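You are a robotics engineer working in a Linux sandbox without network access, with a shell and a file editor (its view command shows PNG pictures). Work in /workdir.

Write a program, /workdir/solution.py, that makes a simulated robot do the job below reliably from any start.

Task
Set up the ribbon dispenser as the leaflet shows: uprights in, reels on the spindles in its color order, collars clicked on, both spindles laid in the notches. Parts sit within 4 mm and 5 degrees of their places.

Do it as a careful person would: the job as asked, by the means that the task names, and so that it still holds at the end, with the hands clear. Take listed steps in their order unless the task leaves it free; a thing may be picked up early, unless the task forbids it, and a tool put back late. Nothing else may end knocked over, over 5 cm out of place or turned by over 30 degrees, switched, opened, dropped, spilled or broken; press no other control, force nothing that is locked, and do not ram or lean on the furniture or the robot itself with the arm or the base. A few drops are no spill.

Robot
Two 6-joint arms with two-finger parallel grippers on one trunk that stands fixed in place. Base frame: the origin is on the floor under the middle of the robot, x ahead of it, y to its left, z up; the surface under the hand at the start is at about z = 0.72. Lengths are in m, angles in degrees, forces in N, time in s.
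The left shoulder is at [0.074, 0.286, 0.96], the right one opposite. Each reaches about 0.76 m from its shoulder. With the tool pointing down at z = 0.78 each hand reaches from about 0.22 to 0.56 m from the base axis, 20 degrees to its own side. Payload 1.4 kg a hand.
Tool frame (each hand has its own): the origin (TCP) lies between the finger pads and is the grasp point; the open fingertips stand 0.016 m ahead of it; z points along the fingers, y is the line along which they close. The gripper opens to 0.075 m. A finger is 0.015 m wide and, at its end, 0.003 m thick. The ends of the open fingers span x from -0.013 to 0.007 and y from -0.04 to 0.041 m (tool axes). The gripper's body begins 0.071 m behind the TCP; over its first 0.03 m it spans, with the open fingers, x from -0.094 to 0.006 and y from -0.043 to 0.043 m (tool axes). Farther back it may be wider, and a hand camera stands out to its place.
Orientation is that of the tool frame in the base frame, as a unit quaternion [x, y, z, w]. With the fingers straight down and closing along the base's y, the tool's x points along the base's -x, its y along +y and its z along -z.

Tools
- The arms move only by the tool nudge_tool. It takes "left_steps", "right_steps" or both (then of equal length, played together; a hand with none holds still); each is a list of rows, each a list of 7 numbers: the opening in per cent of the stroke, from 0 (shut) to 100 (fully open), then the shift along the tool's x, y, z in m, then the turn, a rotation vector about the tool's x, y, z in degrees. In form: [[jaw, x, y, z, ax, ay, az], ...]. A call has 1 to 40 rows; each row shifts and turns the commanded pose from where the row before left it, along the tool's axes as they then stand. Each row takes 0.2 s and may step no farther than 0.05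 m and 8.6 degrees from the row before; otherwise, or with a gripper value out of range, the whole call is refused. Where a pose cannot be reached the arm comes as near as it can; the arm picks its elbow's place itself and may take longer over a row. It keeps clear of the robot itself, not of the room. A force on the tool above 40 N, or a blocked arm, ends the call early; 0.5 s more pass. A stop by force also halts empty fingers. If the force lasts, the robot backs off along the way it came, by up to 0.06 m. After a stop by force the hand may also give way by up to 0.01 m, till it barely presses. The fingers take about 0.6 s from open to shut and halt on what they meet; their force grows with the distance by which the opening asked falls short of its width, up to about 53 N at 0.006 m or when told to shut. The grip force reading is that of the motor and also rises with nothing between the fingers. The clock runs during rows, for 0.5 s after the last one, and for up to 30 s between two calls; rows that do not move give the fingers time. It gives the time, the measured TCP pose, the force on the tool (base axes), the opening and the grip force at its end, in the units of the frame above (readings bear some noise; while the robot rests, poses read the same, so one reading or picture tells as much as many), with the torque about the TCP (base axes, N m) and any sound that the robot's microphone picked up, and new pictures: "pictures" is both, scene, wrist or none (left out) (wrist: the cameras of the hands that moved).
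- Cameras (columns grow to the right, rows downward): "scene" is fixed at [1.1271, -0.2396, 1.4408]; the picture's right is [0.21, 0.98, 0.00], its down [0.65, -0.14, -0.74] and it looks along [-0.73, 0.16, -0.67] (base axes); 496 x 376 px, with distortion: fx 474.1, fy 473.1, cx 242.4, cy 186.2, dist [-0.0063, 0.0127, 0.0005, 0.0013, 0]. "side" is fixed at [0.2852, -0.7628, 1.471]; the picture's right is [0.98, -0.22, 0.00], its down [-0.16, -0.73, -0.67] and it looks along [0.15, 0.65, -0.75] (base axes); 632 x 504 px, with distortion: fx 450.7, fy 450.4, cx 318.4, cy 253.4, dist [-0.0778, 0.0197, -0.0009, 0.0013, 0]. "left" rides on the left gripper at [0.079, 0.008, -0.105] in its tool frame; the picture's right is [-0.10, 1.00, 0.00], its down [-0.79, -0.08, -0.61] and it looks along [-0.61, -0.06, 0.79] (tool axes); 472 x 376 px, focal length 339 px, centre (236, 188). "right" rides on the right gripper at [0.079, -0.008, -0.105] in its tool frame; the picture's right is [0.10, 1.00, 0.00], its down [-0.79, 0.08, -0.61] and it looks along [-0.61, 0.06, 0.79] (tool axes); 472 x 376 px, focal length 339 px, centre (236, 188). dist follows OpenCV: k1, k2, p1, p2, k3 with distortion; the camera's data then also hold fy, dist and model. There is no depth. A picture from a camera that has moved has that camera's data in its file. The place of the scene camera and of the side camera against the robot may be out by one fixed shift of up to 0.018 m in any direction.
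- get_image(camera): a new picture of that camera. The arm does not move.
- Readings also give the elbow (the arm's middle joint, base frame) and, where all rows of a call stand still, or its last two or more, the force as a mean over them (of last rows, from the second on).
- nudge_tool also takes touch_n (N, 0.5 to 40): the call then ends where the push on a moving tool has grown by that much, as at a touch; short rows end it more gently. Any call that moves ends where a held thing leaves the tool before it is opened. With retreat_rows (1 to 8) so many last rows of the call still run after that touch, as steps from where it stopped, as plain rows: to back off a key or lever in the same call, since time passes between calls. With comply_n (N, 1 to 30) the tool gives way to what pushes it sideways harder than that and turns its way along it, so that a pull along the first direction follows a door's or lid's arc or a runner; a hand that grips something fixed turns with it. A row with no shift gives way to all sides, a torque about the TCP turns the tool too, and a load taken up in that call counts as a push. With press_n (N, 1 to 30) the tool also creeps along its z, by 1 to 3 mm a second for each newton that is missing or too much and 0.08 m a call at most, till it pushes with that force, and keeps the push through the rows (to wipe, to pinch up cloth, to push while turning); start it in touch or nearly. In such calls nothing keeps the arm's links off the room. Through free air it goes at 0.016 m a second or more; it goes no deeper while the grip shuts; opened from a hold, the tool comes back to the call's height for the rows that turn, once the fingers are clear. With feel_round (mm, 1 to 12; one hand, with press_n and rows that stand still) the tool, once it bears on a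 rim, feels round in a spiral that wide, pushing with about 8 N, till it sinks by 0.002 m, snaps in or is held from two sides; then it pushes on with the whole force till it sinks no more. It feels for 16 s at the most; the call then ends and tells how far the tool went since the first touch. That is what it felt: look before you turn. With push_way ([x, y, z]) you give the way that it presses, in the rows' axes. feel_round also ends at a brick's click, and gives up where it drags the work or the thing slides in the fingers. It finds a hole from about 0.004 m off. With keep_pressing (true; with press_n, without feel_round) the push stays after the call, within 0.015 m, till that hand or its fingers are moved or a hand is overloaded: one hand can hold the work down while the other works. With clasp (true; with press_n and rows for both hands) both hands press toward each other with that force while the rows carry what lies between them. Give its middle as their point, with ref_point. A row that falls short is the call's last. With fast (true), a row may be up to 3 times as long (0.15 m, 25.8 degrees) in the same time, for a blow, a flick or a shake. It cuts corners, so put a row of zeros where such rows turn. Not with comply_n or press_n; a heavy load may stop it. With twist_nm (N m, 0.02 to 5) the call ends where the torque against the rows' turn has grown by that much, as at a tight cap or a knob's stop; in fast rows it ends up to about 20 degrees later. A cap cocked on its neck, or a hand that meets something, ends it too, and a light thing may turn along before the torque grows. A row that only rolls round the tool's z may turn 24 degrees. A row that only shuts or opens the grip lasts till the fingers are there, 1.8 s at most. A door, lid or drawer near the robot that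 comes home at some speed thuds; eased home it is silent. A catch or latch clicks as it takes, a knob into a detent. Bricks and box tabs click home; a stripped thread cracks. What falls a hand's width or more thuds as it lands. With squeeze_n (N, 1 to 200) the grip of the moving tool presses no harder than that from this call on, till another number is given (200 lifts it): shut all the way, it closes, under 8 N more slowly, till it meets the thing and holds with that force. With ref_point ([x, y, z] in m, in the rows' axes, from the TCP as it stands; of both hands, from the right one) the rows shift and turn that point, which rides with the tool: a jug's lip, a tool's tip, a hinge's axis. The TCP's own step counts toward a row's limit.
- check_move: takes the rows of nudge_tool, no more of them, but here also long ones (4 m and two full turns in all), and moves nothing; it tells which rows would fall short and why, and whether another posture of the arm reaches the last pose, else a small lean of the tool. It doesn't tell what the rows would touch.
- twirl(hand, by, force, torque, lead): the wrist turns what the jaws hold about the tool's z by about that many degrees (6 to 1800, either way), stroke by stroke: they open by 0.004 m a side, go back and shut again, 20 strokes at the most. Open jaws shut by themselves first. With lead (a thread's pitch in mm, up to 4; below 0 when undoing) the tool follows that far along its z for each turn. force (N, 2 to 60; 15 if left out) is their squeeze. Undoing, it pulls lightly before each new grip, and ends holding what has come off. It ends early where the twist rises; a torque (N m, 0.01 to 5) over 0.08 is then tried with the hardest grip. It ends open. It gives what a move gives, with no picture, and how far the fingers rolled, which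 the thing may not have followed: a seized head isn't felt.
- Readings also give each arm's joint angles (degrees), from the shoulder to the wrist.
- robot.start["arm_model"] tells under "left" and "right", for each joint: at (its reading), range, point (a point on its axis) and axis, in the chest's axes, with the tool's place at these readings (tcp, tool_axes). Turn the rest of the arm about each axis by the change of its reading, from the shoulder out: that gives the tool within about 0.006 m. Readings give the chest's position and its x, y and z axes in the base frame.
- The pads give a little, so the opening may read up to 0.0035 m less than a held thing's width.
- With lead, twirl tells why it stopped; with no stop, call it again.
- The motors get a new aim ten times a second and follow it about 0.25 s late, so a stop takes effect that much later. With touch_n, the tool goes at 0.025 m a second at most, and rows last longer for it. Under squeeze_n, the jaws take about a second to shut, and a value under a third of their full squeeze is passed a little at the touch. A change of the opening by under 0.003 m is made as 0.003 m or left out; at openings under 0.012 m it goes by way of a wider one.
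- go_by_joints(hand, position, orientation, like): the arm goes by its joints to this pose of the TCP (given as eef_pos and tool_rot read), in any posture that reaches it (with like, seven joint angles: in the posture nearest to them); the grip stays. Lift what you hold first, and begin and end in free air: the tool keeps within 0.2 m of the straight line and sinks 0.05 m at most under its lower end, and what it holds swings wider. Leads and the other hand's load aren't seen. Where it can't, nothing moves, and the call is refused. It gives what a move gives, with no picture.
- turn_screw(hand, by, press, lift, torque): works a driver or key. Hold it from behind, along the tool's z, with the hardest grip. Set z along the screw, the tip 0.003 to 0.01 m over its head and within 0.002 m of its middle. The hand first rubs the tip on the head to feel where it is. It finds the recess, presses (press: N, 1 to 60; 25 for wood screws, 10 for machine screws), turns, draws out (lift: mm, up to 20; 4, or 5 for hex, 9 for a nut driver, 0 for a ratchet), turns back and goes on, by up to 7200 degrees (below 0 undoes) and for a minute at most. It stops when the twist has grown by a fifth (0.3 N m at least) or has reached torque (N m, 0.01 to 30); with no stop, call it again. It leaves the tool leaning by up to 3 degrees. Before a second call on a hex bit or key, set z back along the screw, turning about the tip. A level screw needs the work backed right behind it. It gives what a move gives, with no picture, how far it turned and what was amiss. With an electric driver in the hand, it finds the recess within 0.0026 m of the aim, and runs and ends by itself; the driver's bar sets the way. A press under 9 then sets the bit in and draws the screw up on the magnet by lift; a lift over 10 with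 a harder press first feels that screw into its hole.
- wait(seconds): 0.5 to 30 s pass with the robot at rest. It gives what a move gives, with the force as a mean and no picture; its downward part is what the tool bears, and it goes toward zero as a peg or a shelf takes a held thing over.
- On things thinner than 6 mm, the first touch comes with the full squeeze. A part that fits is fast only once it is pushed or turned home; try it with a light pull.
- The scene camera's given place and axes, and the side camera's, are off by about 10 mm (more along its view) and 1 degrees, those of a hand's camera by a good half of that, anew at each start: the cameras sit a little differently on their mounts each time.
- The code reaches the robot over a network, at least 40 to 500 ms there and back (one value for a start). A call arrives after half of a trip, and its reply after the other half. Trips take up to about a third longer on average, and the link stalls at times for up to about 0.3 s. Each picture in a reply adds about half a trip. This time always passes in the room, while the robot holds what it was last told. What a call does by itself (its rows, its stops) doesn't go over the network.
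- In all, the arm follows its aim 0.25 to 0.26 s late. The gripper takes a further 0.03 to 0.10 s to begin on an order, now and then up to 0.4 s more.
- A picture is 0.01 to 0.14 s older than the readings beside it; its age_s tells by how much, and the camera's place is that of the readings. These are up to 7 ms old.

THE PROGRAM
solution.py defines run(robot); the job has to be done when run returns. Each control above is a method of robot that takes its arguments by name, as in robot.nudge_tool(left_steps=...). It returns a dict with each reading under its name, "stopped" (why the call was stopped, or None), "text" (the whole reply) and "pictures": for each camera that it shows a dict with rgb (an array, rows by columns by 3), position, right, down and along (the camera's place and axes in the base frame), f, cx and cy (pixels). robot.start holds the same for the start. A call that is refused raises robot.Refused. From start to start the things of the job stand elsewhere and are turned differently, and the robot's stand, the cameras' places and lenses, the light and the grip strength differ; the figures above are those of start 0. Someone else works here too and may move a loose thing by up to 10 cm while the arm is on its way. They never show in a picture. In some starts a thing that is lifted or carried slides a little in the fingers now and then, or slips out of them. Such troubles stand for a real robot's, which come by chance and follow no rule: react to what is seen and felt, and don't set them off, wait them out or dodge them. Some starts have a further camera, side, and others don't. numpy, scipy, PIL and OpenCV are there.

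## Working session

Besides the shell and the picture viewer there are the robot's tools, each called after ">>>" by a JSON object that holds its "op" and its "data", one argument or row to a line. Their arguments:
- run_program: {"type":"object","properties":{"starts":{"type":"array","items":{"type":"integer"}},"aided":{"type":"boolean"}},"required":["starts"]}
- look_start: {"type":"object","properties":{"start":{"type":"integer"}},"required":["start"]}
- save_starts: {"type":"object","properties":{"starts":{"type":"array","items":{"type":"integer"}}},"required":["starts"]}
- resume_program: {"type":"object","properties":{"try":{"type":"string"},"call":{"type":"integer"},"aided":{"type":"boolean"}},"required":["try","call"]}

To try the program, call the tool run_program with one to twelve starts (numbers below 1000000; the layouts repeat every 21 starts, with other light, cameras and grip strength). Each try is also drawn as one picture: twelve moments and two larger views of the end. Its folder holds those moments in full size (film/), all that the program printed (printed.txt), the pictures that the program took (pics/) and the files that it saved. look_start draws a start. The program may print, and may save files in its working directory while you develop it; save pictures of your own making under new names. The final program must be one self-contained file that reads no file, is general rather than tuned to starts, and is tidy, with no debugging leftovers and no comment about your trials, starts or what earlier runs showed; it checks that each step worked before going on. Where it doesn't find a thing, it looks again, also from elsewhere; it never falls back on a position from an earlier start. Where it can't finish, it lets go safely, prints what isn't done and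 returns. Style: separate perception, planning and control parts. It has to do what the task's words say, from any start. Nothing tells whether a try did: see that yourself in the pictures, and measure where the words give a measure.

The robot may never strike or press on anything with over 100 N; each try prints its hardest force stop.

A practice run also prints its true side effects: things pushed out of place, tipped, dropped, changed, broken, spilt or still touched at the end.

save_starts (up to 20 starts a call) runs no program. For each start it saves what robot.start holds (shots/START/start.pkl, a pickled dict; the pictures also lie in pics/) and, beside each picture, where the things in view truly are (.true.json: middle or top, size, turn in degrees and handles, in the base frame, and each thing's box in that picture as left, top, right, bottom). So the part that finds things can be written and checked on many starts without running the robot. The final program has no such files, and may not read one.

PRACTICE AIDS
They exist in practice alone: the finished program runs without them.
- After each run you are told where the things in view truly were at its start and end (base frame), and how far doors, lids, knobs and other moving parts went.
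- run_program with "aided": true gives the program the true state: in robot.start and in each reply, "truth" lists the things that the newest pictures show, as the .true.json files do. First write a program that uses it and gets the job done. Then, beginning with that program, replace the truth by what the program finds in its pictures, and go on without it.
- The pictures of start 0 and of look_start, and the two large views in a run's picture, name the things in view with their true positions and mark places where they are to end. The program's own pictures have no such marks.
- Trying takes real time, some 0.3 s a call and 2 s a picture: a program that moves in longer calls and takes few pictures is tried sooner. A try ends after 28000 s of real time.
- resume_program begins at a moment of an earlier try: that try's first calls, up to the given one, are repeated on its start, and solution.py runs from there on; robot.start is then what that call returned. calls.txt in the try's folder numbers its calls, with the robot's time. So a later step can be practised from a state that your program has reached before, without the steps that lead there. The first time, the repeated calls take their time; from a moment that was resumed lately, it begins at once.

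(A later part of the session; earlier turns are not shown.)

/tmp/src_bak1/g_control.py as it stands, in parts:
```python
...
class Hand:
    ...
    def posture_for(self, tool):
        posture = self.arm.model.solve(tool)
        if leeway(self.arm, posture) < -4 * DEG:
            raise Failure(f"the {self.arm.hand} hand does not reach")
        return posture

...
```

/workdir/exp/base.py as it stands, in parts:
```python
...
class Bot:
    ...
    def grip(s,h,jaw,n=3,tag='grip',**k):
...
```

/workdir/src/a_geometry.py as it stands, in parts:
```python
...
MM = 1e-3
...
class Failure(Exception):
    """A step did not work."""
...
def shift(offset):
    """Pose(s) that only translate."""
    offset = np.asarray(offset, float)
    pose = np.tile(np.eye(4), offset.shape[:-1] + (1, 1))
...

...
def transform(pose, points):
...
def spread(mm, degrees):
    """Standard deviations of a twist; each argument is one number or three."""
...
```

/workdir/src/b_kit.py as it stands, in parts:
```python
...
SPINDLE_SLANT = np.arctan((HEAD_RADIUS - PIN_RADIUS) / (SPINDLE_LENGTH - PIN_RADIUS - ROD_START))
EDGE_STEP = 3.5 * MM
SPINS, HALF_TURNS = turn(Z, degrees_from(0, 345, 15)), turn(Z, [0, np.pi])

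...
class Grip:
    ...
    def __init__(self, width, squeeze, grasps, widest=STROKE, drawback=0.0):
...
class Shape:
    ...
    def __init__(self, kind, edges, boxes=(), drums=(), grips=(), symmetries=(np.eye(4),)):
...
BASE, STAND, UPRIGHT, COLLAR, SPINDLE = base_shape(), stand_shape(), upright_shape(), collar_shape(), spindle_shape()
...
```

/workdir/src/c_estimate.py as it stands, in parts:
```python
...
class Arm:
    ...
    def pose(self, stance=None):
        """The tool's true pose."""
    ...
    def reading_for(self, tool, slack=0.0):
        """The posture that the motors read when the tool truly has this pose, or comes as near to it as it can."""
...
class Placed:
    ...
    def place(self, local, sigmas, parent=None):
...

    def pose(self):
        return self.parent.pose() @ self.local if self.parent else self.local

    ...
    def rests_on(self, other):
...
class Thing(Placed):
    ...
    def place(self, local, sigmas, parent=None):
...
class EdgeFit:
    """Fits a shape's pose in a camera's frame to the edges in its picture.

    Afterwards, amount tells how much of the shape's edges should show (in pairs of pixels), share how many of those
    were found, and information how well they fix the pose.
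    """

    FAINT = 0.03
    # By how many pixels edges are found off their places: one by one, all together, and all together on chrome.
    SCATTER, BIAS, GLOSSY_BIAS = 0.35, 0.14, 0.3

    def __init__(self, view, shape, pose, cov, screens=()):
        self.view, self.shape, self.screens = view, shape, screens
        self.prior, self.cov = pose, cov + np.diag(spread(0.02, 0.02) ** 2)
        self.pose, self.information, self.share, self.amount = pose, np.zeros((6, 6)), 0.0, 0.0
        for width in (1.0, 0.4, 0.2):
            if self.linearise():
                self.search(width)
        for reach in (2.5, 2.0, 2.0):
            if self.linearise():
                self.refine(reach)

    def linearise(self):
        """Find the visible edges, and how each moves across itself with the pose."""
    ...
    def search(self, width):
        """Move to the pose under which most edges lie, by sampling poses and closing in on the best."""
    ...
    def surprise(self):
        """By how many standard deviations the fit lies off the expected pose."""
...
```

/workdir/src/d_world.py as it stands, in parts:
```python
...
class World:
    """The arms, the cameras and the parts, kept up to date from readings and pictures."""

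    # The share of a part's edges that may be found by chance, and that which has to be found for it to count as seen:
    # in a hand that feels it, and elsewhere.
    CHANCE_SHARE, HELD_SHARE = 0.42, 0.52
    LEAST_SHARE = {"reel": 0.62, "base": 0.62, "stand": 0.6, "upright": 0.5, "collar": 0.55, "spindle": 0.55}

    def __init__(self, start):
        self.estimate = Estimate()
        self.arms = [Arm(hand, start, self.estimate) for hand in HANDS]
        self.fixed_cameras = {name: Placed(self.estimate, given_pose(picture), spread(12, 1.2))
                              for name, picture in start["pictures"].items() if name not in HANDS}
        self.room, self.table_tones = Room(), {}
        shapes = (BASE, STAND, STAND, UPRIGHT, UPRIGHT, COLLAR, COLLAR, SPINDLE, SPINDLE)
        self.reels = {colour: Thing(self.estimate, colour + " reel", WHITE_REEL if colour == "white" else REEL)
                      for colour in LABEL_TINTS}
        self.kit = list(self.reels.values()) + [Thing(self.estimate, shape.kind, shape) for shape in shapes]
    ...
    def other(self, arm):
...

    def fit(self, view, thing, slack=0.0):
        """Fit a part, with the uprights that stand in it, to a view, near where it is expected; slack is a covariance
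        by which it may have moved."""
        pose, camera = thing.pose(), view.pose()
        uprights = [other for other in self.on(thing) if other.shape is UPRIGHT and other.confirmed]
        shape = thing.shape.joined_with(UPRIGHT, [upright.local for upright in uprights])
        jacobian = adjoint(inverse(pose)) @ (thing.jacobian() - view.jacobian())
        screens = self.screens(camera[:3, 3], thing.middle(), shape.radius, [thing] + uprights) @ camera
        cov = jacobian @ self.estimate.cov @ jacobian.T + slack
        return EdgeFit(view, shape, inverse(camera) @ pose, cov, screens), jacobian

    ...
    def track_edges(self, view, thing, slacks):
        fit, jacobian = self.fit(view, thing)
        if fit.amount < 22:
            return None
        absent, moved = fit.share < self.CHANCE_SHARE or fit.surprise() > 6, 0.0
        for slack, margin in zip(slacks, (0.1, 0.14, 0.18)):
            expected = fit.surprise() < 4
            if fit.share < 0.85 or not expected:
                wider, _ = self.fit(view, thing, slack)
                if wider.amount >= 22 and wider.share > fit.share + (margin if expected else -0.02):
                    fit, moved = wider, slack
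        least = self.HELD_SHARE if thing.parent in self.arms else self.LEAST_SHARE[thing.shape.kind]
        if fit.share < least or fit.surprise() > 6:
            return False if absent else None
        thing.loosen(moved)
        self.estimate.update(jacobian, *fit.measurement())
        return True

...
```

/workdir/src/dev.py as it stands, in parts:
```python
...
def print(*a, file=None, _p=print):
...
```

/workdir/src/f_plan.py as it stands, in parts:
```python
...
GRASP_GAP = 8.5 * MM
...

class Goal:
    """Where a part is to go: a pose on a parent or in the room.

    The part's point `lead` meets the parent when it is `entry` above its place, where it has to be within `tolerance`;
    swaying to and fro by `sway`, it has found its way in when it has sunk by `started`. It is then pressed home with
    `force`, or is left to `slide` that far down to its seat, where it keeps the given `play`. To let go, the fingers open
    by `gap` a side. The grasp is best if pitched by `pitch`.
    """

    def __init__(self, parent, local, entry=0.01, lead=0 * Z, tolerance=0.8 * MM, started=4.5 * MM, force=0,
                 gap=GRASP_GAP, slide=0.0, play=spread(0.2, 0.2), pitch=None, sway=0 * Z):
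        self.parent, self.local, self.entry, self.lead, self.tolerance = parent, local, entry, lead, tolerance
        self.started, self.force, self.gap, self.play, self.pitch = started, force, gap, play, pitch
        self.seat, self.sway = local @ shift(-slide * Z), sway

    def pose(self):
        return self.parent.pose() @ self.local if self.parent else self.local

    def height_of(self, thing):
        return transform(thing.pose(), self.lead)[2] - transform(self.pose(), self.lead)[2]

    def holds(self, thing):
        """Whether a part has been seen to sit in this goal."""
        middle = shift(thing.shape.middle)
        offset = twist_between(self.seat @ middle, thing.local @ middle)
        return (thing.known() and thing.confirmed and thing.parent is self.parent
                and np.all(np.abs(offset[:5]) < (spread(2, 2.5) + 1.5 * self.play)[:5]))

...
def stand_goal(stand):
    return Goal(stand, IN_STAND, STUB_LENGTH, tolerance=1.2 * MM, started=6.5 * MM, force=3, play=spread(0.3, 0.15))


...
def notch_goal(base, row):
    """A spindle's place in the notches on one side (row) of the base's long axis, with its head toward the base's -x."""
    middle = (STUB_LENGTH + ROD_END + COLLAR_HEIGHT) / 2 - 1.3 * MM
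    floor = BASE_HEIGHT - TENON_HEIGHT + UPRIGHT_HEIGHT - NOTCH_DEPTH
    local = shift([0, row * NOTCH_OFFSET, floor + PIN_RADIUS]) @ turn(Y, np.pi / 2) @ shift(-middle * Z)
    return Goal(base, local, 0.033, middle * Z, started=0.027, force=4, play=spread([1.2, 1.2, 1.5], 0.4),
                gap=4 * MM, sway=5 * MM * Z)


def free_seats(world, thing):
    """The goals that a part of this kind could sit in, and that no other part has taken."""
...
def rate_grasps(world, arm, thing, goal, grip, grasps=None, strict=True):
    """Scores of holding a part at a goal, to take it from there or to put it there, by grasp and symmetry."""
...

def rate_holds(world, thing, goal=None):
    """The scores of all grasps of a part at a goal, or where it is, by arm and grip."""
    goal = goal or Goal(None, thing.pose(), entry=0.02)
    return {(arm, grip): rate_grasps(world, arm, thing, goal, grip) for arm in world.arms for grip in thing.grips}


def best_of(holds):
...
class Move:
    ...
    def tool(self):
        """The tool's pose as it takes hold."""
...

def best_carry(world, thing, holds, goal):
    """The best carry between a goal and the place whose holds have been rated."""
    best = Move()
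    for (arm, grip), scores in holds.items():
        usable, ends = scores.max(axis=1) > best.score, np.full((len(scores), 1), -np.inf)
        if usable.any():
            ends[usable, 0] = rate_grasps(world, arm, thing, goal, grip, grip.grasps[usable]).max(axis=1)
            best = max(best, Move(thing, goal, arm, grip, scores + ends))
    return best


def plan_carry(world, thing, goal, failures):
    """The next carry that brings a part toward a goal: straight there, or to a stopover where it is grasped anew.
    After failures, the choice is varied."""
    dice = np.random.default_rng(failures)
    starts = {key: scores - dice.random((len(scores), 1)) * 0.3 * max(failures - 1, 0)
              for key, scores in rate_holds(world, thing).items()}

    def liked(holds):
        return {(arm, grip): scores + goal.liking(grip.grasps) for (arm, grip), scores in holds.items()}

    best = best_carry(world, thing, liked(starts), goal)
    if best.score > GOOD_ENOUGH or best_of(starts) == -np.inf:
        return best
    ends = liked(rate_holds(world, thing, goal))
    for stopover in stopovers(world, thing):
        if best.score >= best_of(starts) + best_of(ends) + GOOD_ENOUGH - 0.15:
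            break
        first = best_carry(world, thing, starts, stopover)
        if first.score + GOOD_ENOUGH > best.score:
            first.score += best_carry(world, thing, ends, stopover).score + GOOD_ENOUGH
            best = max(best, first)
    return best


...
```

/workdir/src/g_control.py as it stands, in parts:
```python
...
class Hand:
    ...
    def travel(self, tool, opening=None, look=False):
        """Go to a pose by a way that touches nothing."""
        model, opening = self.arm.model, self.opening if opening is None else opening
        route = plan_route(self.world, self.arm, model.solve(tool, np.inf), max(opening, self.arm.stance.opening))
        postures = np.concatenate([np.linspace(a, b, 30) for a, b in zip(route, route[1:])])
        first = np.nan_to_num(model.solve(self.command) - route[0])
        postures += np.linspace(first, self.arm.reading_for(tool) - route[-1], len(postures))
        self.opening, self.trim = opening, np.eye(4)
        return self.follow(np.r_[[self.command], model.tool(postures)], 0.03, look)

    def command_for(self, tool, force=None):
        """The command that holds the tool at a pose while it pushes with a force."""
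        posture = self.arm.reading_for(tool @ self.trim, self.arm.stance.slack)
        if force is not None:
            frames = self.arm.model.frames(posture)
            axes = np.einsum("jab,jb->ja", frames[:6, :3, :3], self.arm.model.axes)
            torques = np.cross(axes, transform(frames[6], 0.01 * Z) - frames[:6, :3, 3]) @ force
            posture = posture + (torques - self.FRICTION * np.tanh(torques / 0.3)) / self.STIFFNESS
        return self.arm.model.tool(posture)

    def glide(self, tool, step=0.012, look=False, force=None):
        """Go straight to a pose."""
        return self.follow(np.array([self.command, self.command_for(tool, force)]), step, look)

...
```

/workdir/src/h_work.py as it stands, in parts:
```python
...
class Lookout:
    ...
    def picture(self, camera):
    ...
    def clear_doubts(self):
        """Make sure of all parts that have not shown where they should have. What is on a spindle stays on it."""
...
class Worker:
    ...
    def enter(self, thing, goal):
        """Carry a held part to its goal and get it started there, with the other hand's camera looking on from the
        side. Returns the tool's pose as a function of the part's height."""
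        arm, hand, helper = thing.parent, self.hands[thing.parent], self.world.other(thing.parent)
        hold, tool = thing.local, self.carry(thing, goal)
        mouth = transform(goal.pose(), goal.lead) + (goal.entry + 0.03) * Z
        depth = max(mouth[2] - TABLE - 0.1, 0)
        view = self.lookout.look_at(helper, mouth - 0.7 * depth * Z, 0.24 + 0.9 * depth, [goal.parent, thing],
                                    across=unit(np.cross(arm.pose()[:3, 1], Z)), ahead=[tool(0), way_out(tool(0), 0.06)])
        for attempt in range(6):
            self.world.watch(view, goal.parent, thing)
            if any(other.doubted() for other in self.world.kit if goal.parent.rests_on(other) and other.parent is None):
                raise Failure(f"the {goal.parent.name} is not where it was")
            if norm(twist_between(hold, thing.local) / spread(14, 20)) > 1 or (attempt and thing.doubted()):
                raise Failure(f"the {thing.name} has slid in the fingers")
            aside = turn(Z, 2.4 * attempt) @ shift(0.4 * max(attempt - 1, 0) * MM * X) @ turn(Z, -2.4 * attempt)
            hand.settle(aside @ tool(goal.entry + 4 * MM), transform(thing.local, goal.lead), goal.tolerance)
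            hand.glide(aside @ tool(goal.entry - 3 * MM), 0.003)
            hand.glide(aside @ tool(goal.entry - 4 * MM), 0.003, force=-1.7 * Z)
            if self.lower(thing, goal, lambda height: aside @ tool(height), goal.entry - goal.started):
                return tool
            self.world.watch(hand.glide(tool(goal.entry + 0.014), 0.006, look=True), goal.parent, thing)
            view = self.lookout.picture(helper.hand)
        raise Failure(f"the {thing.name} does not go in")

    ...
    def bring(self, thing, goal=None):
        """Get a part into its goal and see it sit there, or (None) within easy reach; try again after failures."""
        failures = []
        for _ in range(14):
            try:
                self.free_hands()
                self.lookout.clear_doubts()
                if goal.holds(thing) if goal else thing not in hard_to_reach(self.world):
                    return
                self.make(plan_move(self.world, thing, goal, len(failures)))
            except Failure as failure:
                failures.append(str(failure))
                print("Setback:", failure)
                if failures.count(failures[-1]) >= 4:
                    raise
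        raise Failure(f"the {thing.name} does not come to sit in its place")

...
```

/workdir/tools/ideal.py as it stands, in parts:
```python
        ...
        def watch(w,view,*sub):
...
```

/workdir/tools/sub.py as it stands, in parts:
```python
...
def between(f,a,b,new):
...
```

```bash
cd /workdir && ./ed <<'E'
sub('c','''    def __init__(self, view, shape, pose, cov, screens=()):
''','''    def __init__(self, view, shape, pose, cov, screens=(), start=None):
''')
sub('c','''        for width in (1.0, 0.4, 0.2):
            if self.linearise():
                self.search(width)''','''        if start is not None:
            self.pose = pose @ start
        for width in (1.0 if start is None else 0.5, 0.4, 0.2):
            if self.linearise():
                self.search(width)''')
sub('c','''    """Fits a shape's pose in a camera's frame to the edges in its picture.
''','''    """Fits a shape's pose in a camera's frame to the edges in its picture, searching from the expected pose or from a
    start beside it.
''')
sub('d','''    def fit(self, view, thing, slack=0.0):''','''    def fit(self, view, thing, slack=0.0, start=None):''')
sub('d','''cov, screens), jacobian''','''cov, screens, start), jacobian''')
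sub('d','''        for slack, margin in zip(slacks, (0.1, 0.14, 0.18)):
            expected = fit.surprise() < 4
            if fit.share < 0.85 or not expected:
                wider, _ = self.fit(view, thing, slack)
                if wider.amount >= 22 and wider.share''','''        for slack, margin, starts in zip(slacks, (0.1, 0.14, 0.18), ([], self.RING * (thing.shape is BASE), [])):
            expected = fit.surprise() < 4
            if fit.share < 0.85 or not expected:
                wider = max((self.fit(view, thing, slack, start)[0] for start in [None] + starts),
                            key=lambda other: other.share * other.amount / (other.amount + 20))
                if wider.amount >= 22 and wider.share''')
sub('d','''"spindle": 0.55}
''','''"spindle": 0.55}
    # The base and its uprights have many parallel edges, so a wide search for them starts from several places.
    RING = list(shift(0.015 * SPINS[::3, :3, 0]))
''')
E
cd tools; time timeout 570 python3 t57.py cmp v > /tmp/t57.txt 2>&1; tail -1 /tmp/t57.txt
```

```text
2546 solution.py
136 good [74 99 23 80 41 84] false [34 23 65 34 57 30]
real	5m32.831s
user	5m22.804s
sys	0m1.854s
```

```bash
cd /workdir; python3 - <<'E'
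import re
n=0
for l in open('/tmp/t57.txt'):
    m=re.findall(r'([TFN]) (\d\.\d\d) n *(\d+) +(\d+)',l)
    if len(m)==6 and any(m[i][0]=='T' and int(m[i][3])>=8 for i in (1,3,5)):
        print(l[:10],*[' '.join(m[i])+' |' for i in (1,3,5)]);n+=1
E
```

```text
126_091  3 T 0.95 175 3 | T 0.89 186 22 | T 0.84 139 3 |
126_484  3 T 0.86 63 3 | T 0.81 76 13 | T 0.85 49 14 |
126_537 17 T 0.95 164 3 | T 0.94 227 3 | T 0.70 139 8 |
126_542  2 T 0.80 61 2 | N 0.68 74 14 | T 0.79 91 8 |
126_552  2 T 0.90 46 3 | T 0.87 27 12 | T 0.93 27 4 |
126_675  2 T 0.81 88 7 | T 0.67 88 8 | F 0.56 143 18 |
127_061  1 T 0.97 118 1 | T 0.69 164 28 | T 0.99 106 4 |
127_488  1 T 0.83 22 2 | T 0.67 34 9 | N 0.29 21 18 |
129_070  6 T 0.98 141 6 | T 0.86 151 24 | T 0.84 91 6 |
129_497  6 T 0.96 40 6 | T 0.96 51 8 | T 0.96 57 8 |
129_524  6 T 0.92 61 6 | T 0.85 55 14 | T 0.89 69 6 |
131_070 10 T 0.94 438 10 | T 0.94 476 10 | T 0.94 416 11 |
131_079 10 T 0.93 144 10 | T 0.93 190 10 | T 0.93 130 10 |
131_080 10 T 0.95 200 10 | T 0.96 215 10 | T 0.95 203 10 |
131_095 10 T 0.88 199 10 | T 0.73 223 10 | T 0.72 172 10 |
131_096 10 T 0.89 374 10 | T 0.87 336 10 | T 0.87 381 10 |
131_513 11 T 0.94 81 11 | T 0.94 94 10 | T 0.94 91 10 |
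131_514 11 T 0.93 339 11 | T 0.93 360 11 | T 0.93 323 11 |
131_536 11 T 0.92 154 11 | T 0.87 213 11 | F 0.61 144 26 |
131_537 11 T 0.87 309 11 | T 0.82 342 11 | T 0.89 282 12 |
131_547 11 T 1.00 40 11 | T 1.00 37 10 | T 0.80 60 9 |
131_548 11 T 0.93 189 11 | T 0.94 204 7 | T 0.96 193 10 |
131_567 11 T 0.81 162 11 | T 0.83 148 12 | T 0.69 156 12 |
131_568 11 T 0.87 214 11 | T 0.83 244 11 | T 0.85 222 11 |
131_570 11 T 0.88 306 11 | T 0.83 307 10 | T 0.80 304 10 |
131_571 11 T 0.84 347 11 | T 0.75 408 11 | T 0.83 362 11 |
133_072  5 T 0.90 113 5 | T 0.81 133 11 | T 0.94 110 14 |
133_087  2 T 0.85 157 2 | T 0.84 157 2 | T 0.89 132 15 |
133_107  1 T 0.75 205 5 | T 0.76 196 19 | T 0.69 126 14 |
133_124  4 T 0.91 125 3 | T 0.91 111 5 | T 0.97 112 17 |
133_136  2 T 0.76 187 2 | T 0.84 163 20 | T 0.77 144 13 |
133_593  3 T 1.00 34 3 | T 0.96 55 3 | T 0.94 31 17 |
133_618  3 T 1.00 34 3 | T 1.00 52 2 | T 1.00 33 16 |
140_080  1 T 0.97 96 1 | T 0.73 102 17 | T 0.95 71 4 |
```

```bash
cd /workdir && ./ed <<'E'
# payload
sub('b','''EDGE_STEP = 3.5 * MM
''','''WEIGHTS = {"upright": 0.7, "reel": 0.33, "spindle": 0.3, "collar": 0.2}
EDGE_STEP = 3.5 * MM
''')
between('g','    def command_for','    def glide','''    def posture_for(self, tool, force=0 * Z, slack=0.0):
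        """The posture to command so that the tool has a pose while it bears its load and pushes with a force."""
        posture = self.arm.reading_for(tool, slack)
        frames = self.arm.model.frames(posture)
        axes = np.einsum("jab,jb->ja", frames[:6, :3, :3], self.arm.model.axes)
        load = sum(WEIGHTS[thing.shape.kind] for thing in self.world.things if thing.rests_on(self.arm))
        torques = np.cross(axes, transform(frames[6], 0.01 * Z) - frames[:6, :3, 3]) @ (force + load * Z)
        return posture + (torques - self.FRICTION * np.tanh(torques / 0.3)) / self.STIFFNESS

    def command_for(self, tool, force=0 * Z):
        return self.arm.model.tool(self.posture_for(tool @ self.trim, force, self.arm.stance.slack))

''')
sub('g','def glide(self, tool, step=0.012, look=False, force=None):','def glide(self, tool, step=0.012, look=False, force=0 * Z):')
sub('g','self.arm.reading_for(tool) - route[-1]','self.posture_for(tool) - route[-1]')
# goal
between('f','class Goal:','    def pose(self):','''class Goal:
    """Where a part is to go: a pose on a parent or in the room.

    The part's point `lead` meets the parent when it is `entry` above its place, where it has to be within `tolerance`;
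    swaying to and fro by `sway`, it has found its way in when it has sunk by `started`, for which it gets so many
    `attempts`. It is then pressed home with `force`, or is left to `slide` that far down to its seat, where it keeps
    the given `play`, and may seem off by `allowance` on top of that. To let go, the fingers open by `gap` a side. The
    grasp is best if pitched by `pitch`.
    """

    def __init__(self, parent, local, entry=0.01, lead=0 * Z, tolerance=0.8 * MM, sway=0 * Z, started=4.5 * MM, attempts=6,
                 force=0, slide=0.0, play=spread(0.2, 0.2), allowance=spread(2, 2.5), gap=GRASP_GAP, pitch=None):
        self.parent, self.local, self.entry, self.lead, self.tolerance = parent, local, entry, lead, tolerance
        self.sway, self.started, self.attempts, self.force, self.gap, self.pitch = sway, started, attempts, force, gap, pitch
        self.seat, self.play, self.allowance = local @ shift(-slide * Z), play, allowance

''')
sub('f','''    def holds(self, thing):
''','''    def holds(self, thing, leniency=1):
''')
sub('f','(spread(2, 2.5) + 1.5 * self.play)[:5]','(leniency * self.allowance + 1.5 * self.play)[:5]')
sub('f','force=3, play=spread(0.3, 0.15))','force=3, play=spread(0.3, 0.15),\n                allowance=spread([6, 6, 3], 4))')
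sub('f','gap=4 * MM, sway=5 * MM * Z)','gap=4 * MM, sway=5 * MM * Z, attempts=3)')
sub('h','for attempt in range(6):\n            self.world.watch(view','for attempt in range(goal.attempts):\n            self.world.watch(view')
sub('h','''                self.lookout.clear_doubts()
                if goal.holds''','''                self.lookout.clear_doubts()
                if goal and goal.holds(thing, 5) and not goal.holds(thing):
                    thing.place(goal.seat, goal.play, goal.parent)
                    self.lookout.clear_doubts()
                if goal.holds''')
sub('h','''        """Get a part into its goal and see it sit there, or (None) within easy reach; try again after failures."""''',
'''        """Get a part into its goal and see it sit there, or (None) within easy reach; try again after failures. A part
        that seems to sit a little off gets a second look before it is taken out again."""''')
# planning
sub('f','''def rate_holds(world, thing, goal=None):''','''def rate_holds(world, thing, goal=None, strict=True):''')
sub('f','''    return {(arm, grip): rate_grasps(world, arm, thing, goal, grip) for arm in world.arms for grip in thing.grips}''',
'''    return {(arm, grip): rate_grasps(world, arm, thing, goal, grip, strict=strict)
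            for arm in world.arms for grip in thing.grips}''')
sub('f','def best_carry(world, thing, holds, goal):','def best_carry(world, thing, holds, goal, strict=True):')
sub('f','goal, grip, grip.grasps[usable]).max(axis=1)','goal, grip, grip.grasps[usable], strict).max(axis=1)')
sub('f','''def plan_carry(world, thing, goal, failures):
    """The next carry that brings a part toward a goal: straight there, or to a stopover where it is grasped anew.
    After failures, the choice is varied."""''','''def plan_carry(world, thing, goal, failures, strict=True):
    """The next carry that brings a part toward a goal: straight there, or to a stopover where it is grasped anew.
    Where the goal leaves no choice, the margins are used up there. After failures, the choice is varied."""''')
sub('f','liked(starts), goal)','liked(starts), goal, strict)')
sub('f','''    ends = liked(rate_holds(world, thing, goal))
''','''    ends = liked(rate_holds(world, thing, goal, strict))
    if best_of(ends) == -np.inf:
        if not strict:
            raise Failure(f"the place of the {thing.name} is out of reach")
        return plan_carry(world, thing, goal, failures, False)
''')
E
cat tools/all.sh; cat tools/sc.py; cat tools/ideal.py | head -90
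```

```text
2560 solution.py
cd /workdir; python3 $1 runs/012_start{42,43,45,48,49,51} runs/014_start{44,46,50,52} > /tmp/a.txt 2>&1 & python3 $1 runs/012_start{53,54,55,56,57,59} runs/014_start{58,60,61,62} runs/019_start89 > /tmp/b.txt 2>&1; wait; cat /tmp/a.txt /tmp/b.txt | grep -v "is set up"
import re,sys,glob
for n in [42,43,44,45,46,89,48,49,50,51,52,53,54,55,56,57,58,59,60,61,62]:
    o=[]
    for d in sys.argv[1:]:
        s=[float(m) for m in re.findall(r'PLAN .*?\] (-?[\d.]+) ',open(f'{d}/dev{n}.txt').read())]
        o.append('%2d %6.1f %s'%(len(s),sum(s),' '.join('%.1f'%x for x in sorted(s)[:4])))
    print(n%21,' | '.join(o))
"""ideal.py RUN... : recorded survey, then the whole job with ideal kinematics and sight"""
from fake import *
import time
for run in [os.path.abspath(a) for a in sys.argv[1:] if a.startswith('runs')]:
    n=run.split('start')[-1];os.environ.update(DEVLOG='dev%s.txt'%n,DEVPKL='/dev/null',DEVFIT='/dev/null')
    G=load();f=Fake(run,G,22);L=G['Lookout'];old=L.survey;t0=time.time()
    def survey(s):
        old(s);G['log']('SURVEYED %.0fs'%(time.time()-t0))
        def watch(w,view,*sub):
            for t in w.kit:t.confirmed,t.misses=True,0
            return True
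        G['World'].watch=watch;p=G['Worker'].push;G['Worker'].push=lambda w,m:(p(w,m),setattr(w.hands[m.arm],'snaps',w.hands[m.arm].snaps+1));G['Hand'].grips=lambda *a:True
        if os.environ.get('STOP'):raise End
    L.survey=survey;print(n,end=': ')
    try:G['run'](f)
    except End:print()
    sys.stdout.flush()
```

```bash
cd /workdir && (bash tools/all.sh tools/ideal.py; rm -rf /tmp/fk1; cp -r /tmp/fk /tmp/fk1; ./ed <<'E'
sub('i','min(free_seats(world, spindle), key=lambda goal: goal.pose()[0, 3])','max(free_seats(world, spindle), key=lambda goal: goal.pose()[0, 3])')
E
bash tools/all.sh tools/ideal.py; python3 tools/sc.py /tmp/fk1 /tmp/fk) > /tmp/cmp.txt 2>&1; cat /tmp/cmp.txt
```

```text
Still running in the background as job /tmp/bash_jobs.1000/c2856b031bba (pid 9713).
```

```bash
cat /tmp/cmp.txt
```

```text
2560 solution.py
56: Stopped, because the spindle cannot be brought to its place. Not done: reels on the spindles; collars clicked on; spindles laid in the notches.
0 23   -6.1 -0.9 -0.7 -0.6 -0.6 | 24   -6.5 -0.9 -0.8 -0.7 -0.7
1 22   -6.0 -0.8 -0.7 -0.7 -0.6 | 22   -5.1 -0.8 -0.8 -0.7 -0.7
2 27   -8.1 -1.1 -0.9 -0.8 -0.8 | 27   -8.3 -1.0 -0.9 -0.9 -0.9
3 24   -7.8 -1.4 -0.8 -0.8 -0.8 | 24  -13.6 -7.1 -0.9 -0.8 -0.8
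4 18   -2.6 -0.5 -0.4 -0.4 -0.3 | 20   -3.8 -0.8 -0.6 -0.5 -0.4
5 25   -6.0 -0.9 -0.8 -0.7 -0.7 | 25   -5.9 -0.9 -0.8 -0.7 -0.6
6 27   -9.6 -1.8 -1.1 -0.9 -0.8 | 26   -8.9 -1.8 -1.0 -0.7 -0.7
7 23   -5.7 -0.7 -0.7 -0.7 -0.7 | 22  -13.4 -9.0 -0.8 -0.8 -0.7
8 25   -8.3 -1.9 -0.7 -0.7 -0.7 | 25   -7.8 -1.5 -0.9 -0.7 -0.7
9 22   -6.6 -1.7 -1.0 -0.6 -0.6 | 22   -6.6 -1.7 -1.0 -0.6 -0.6
10 23   -6.3 -1.6 -0.7 -0.6 -0.6 | 22   -5.3 -1.0 -0.8 -0.8 -0.7
11 19   -3.9 -0.8 -0.5 -0.3 -0.3 | 24   -5.9 -0.9 -0.8 -0.8 -0.7
12 31  -20.9 -8.0 -2.5 -1.4 -1.0 | 31  -20.5 -8.0 -2.5 -1.4 -0.9
13 21   -5.3 -1.3 -1.1 -0.7 -0.6 | 20   -4.4 -1.1 -0.9 -0.6 -0.6
14 27  -11.7 -2.4 -1.9 -0.7 -0.7 | 11   -5.3 -2.4 -0.7 -0.6 -0.6
15 25   -7.0 -1.1 -1.0 -0.7 -0.7 | 25   -6.8 -1.0 -1.0 -0.7 -0.7
16 21   -4.7 -0.7 -0.6 -0.6 -0.6 | 22   -5.8 -1.1 -0.9 -0.7 -0.6
17 20   -5.6 -1.7 -1.0 -0.8 -0.7 | 20   -5.6 -1.7 -1.0 -0.8 -0.7
18 22   -6.2 -1.1 -1.0 -0.8 -0.7 | 23   -6.2 -1.0 -0.9 -0.8 -0.8
19 26   -8.4 -1.3 -1.3 -0.8 -0.7 | 26   -8.1 -1.3 -0.9 -0.7 -0.7
20 21   -4.9 -0.9 -0.8 -0.6 -0.6 | 22   -7.1 -2.4 -0.9 -0.8 -0.7
```

```bash
cd /workdir && ./ed <<'E'
sub('i','max(free_seats(world, spindle), key=lambda goal: goal.pose()[0, 3])','min(free_seats(world, spindle), key=lambda goal: goal.pose()[0, 3])')
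E
grep -n "free_seats(world, spindle)" solution.py
```

```text
2560 solution.py
2444:            worker.bring(spindle, min(free_seats(world, spindle), key=lambda goal: goal.pose()[0, 3]))
```

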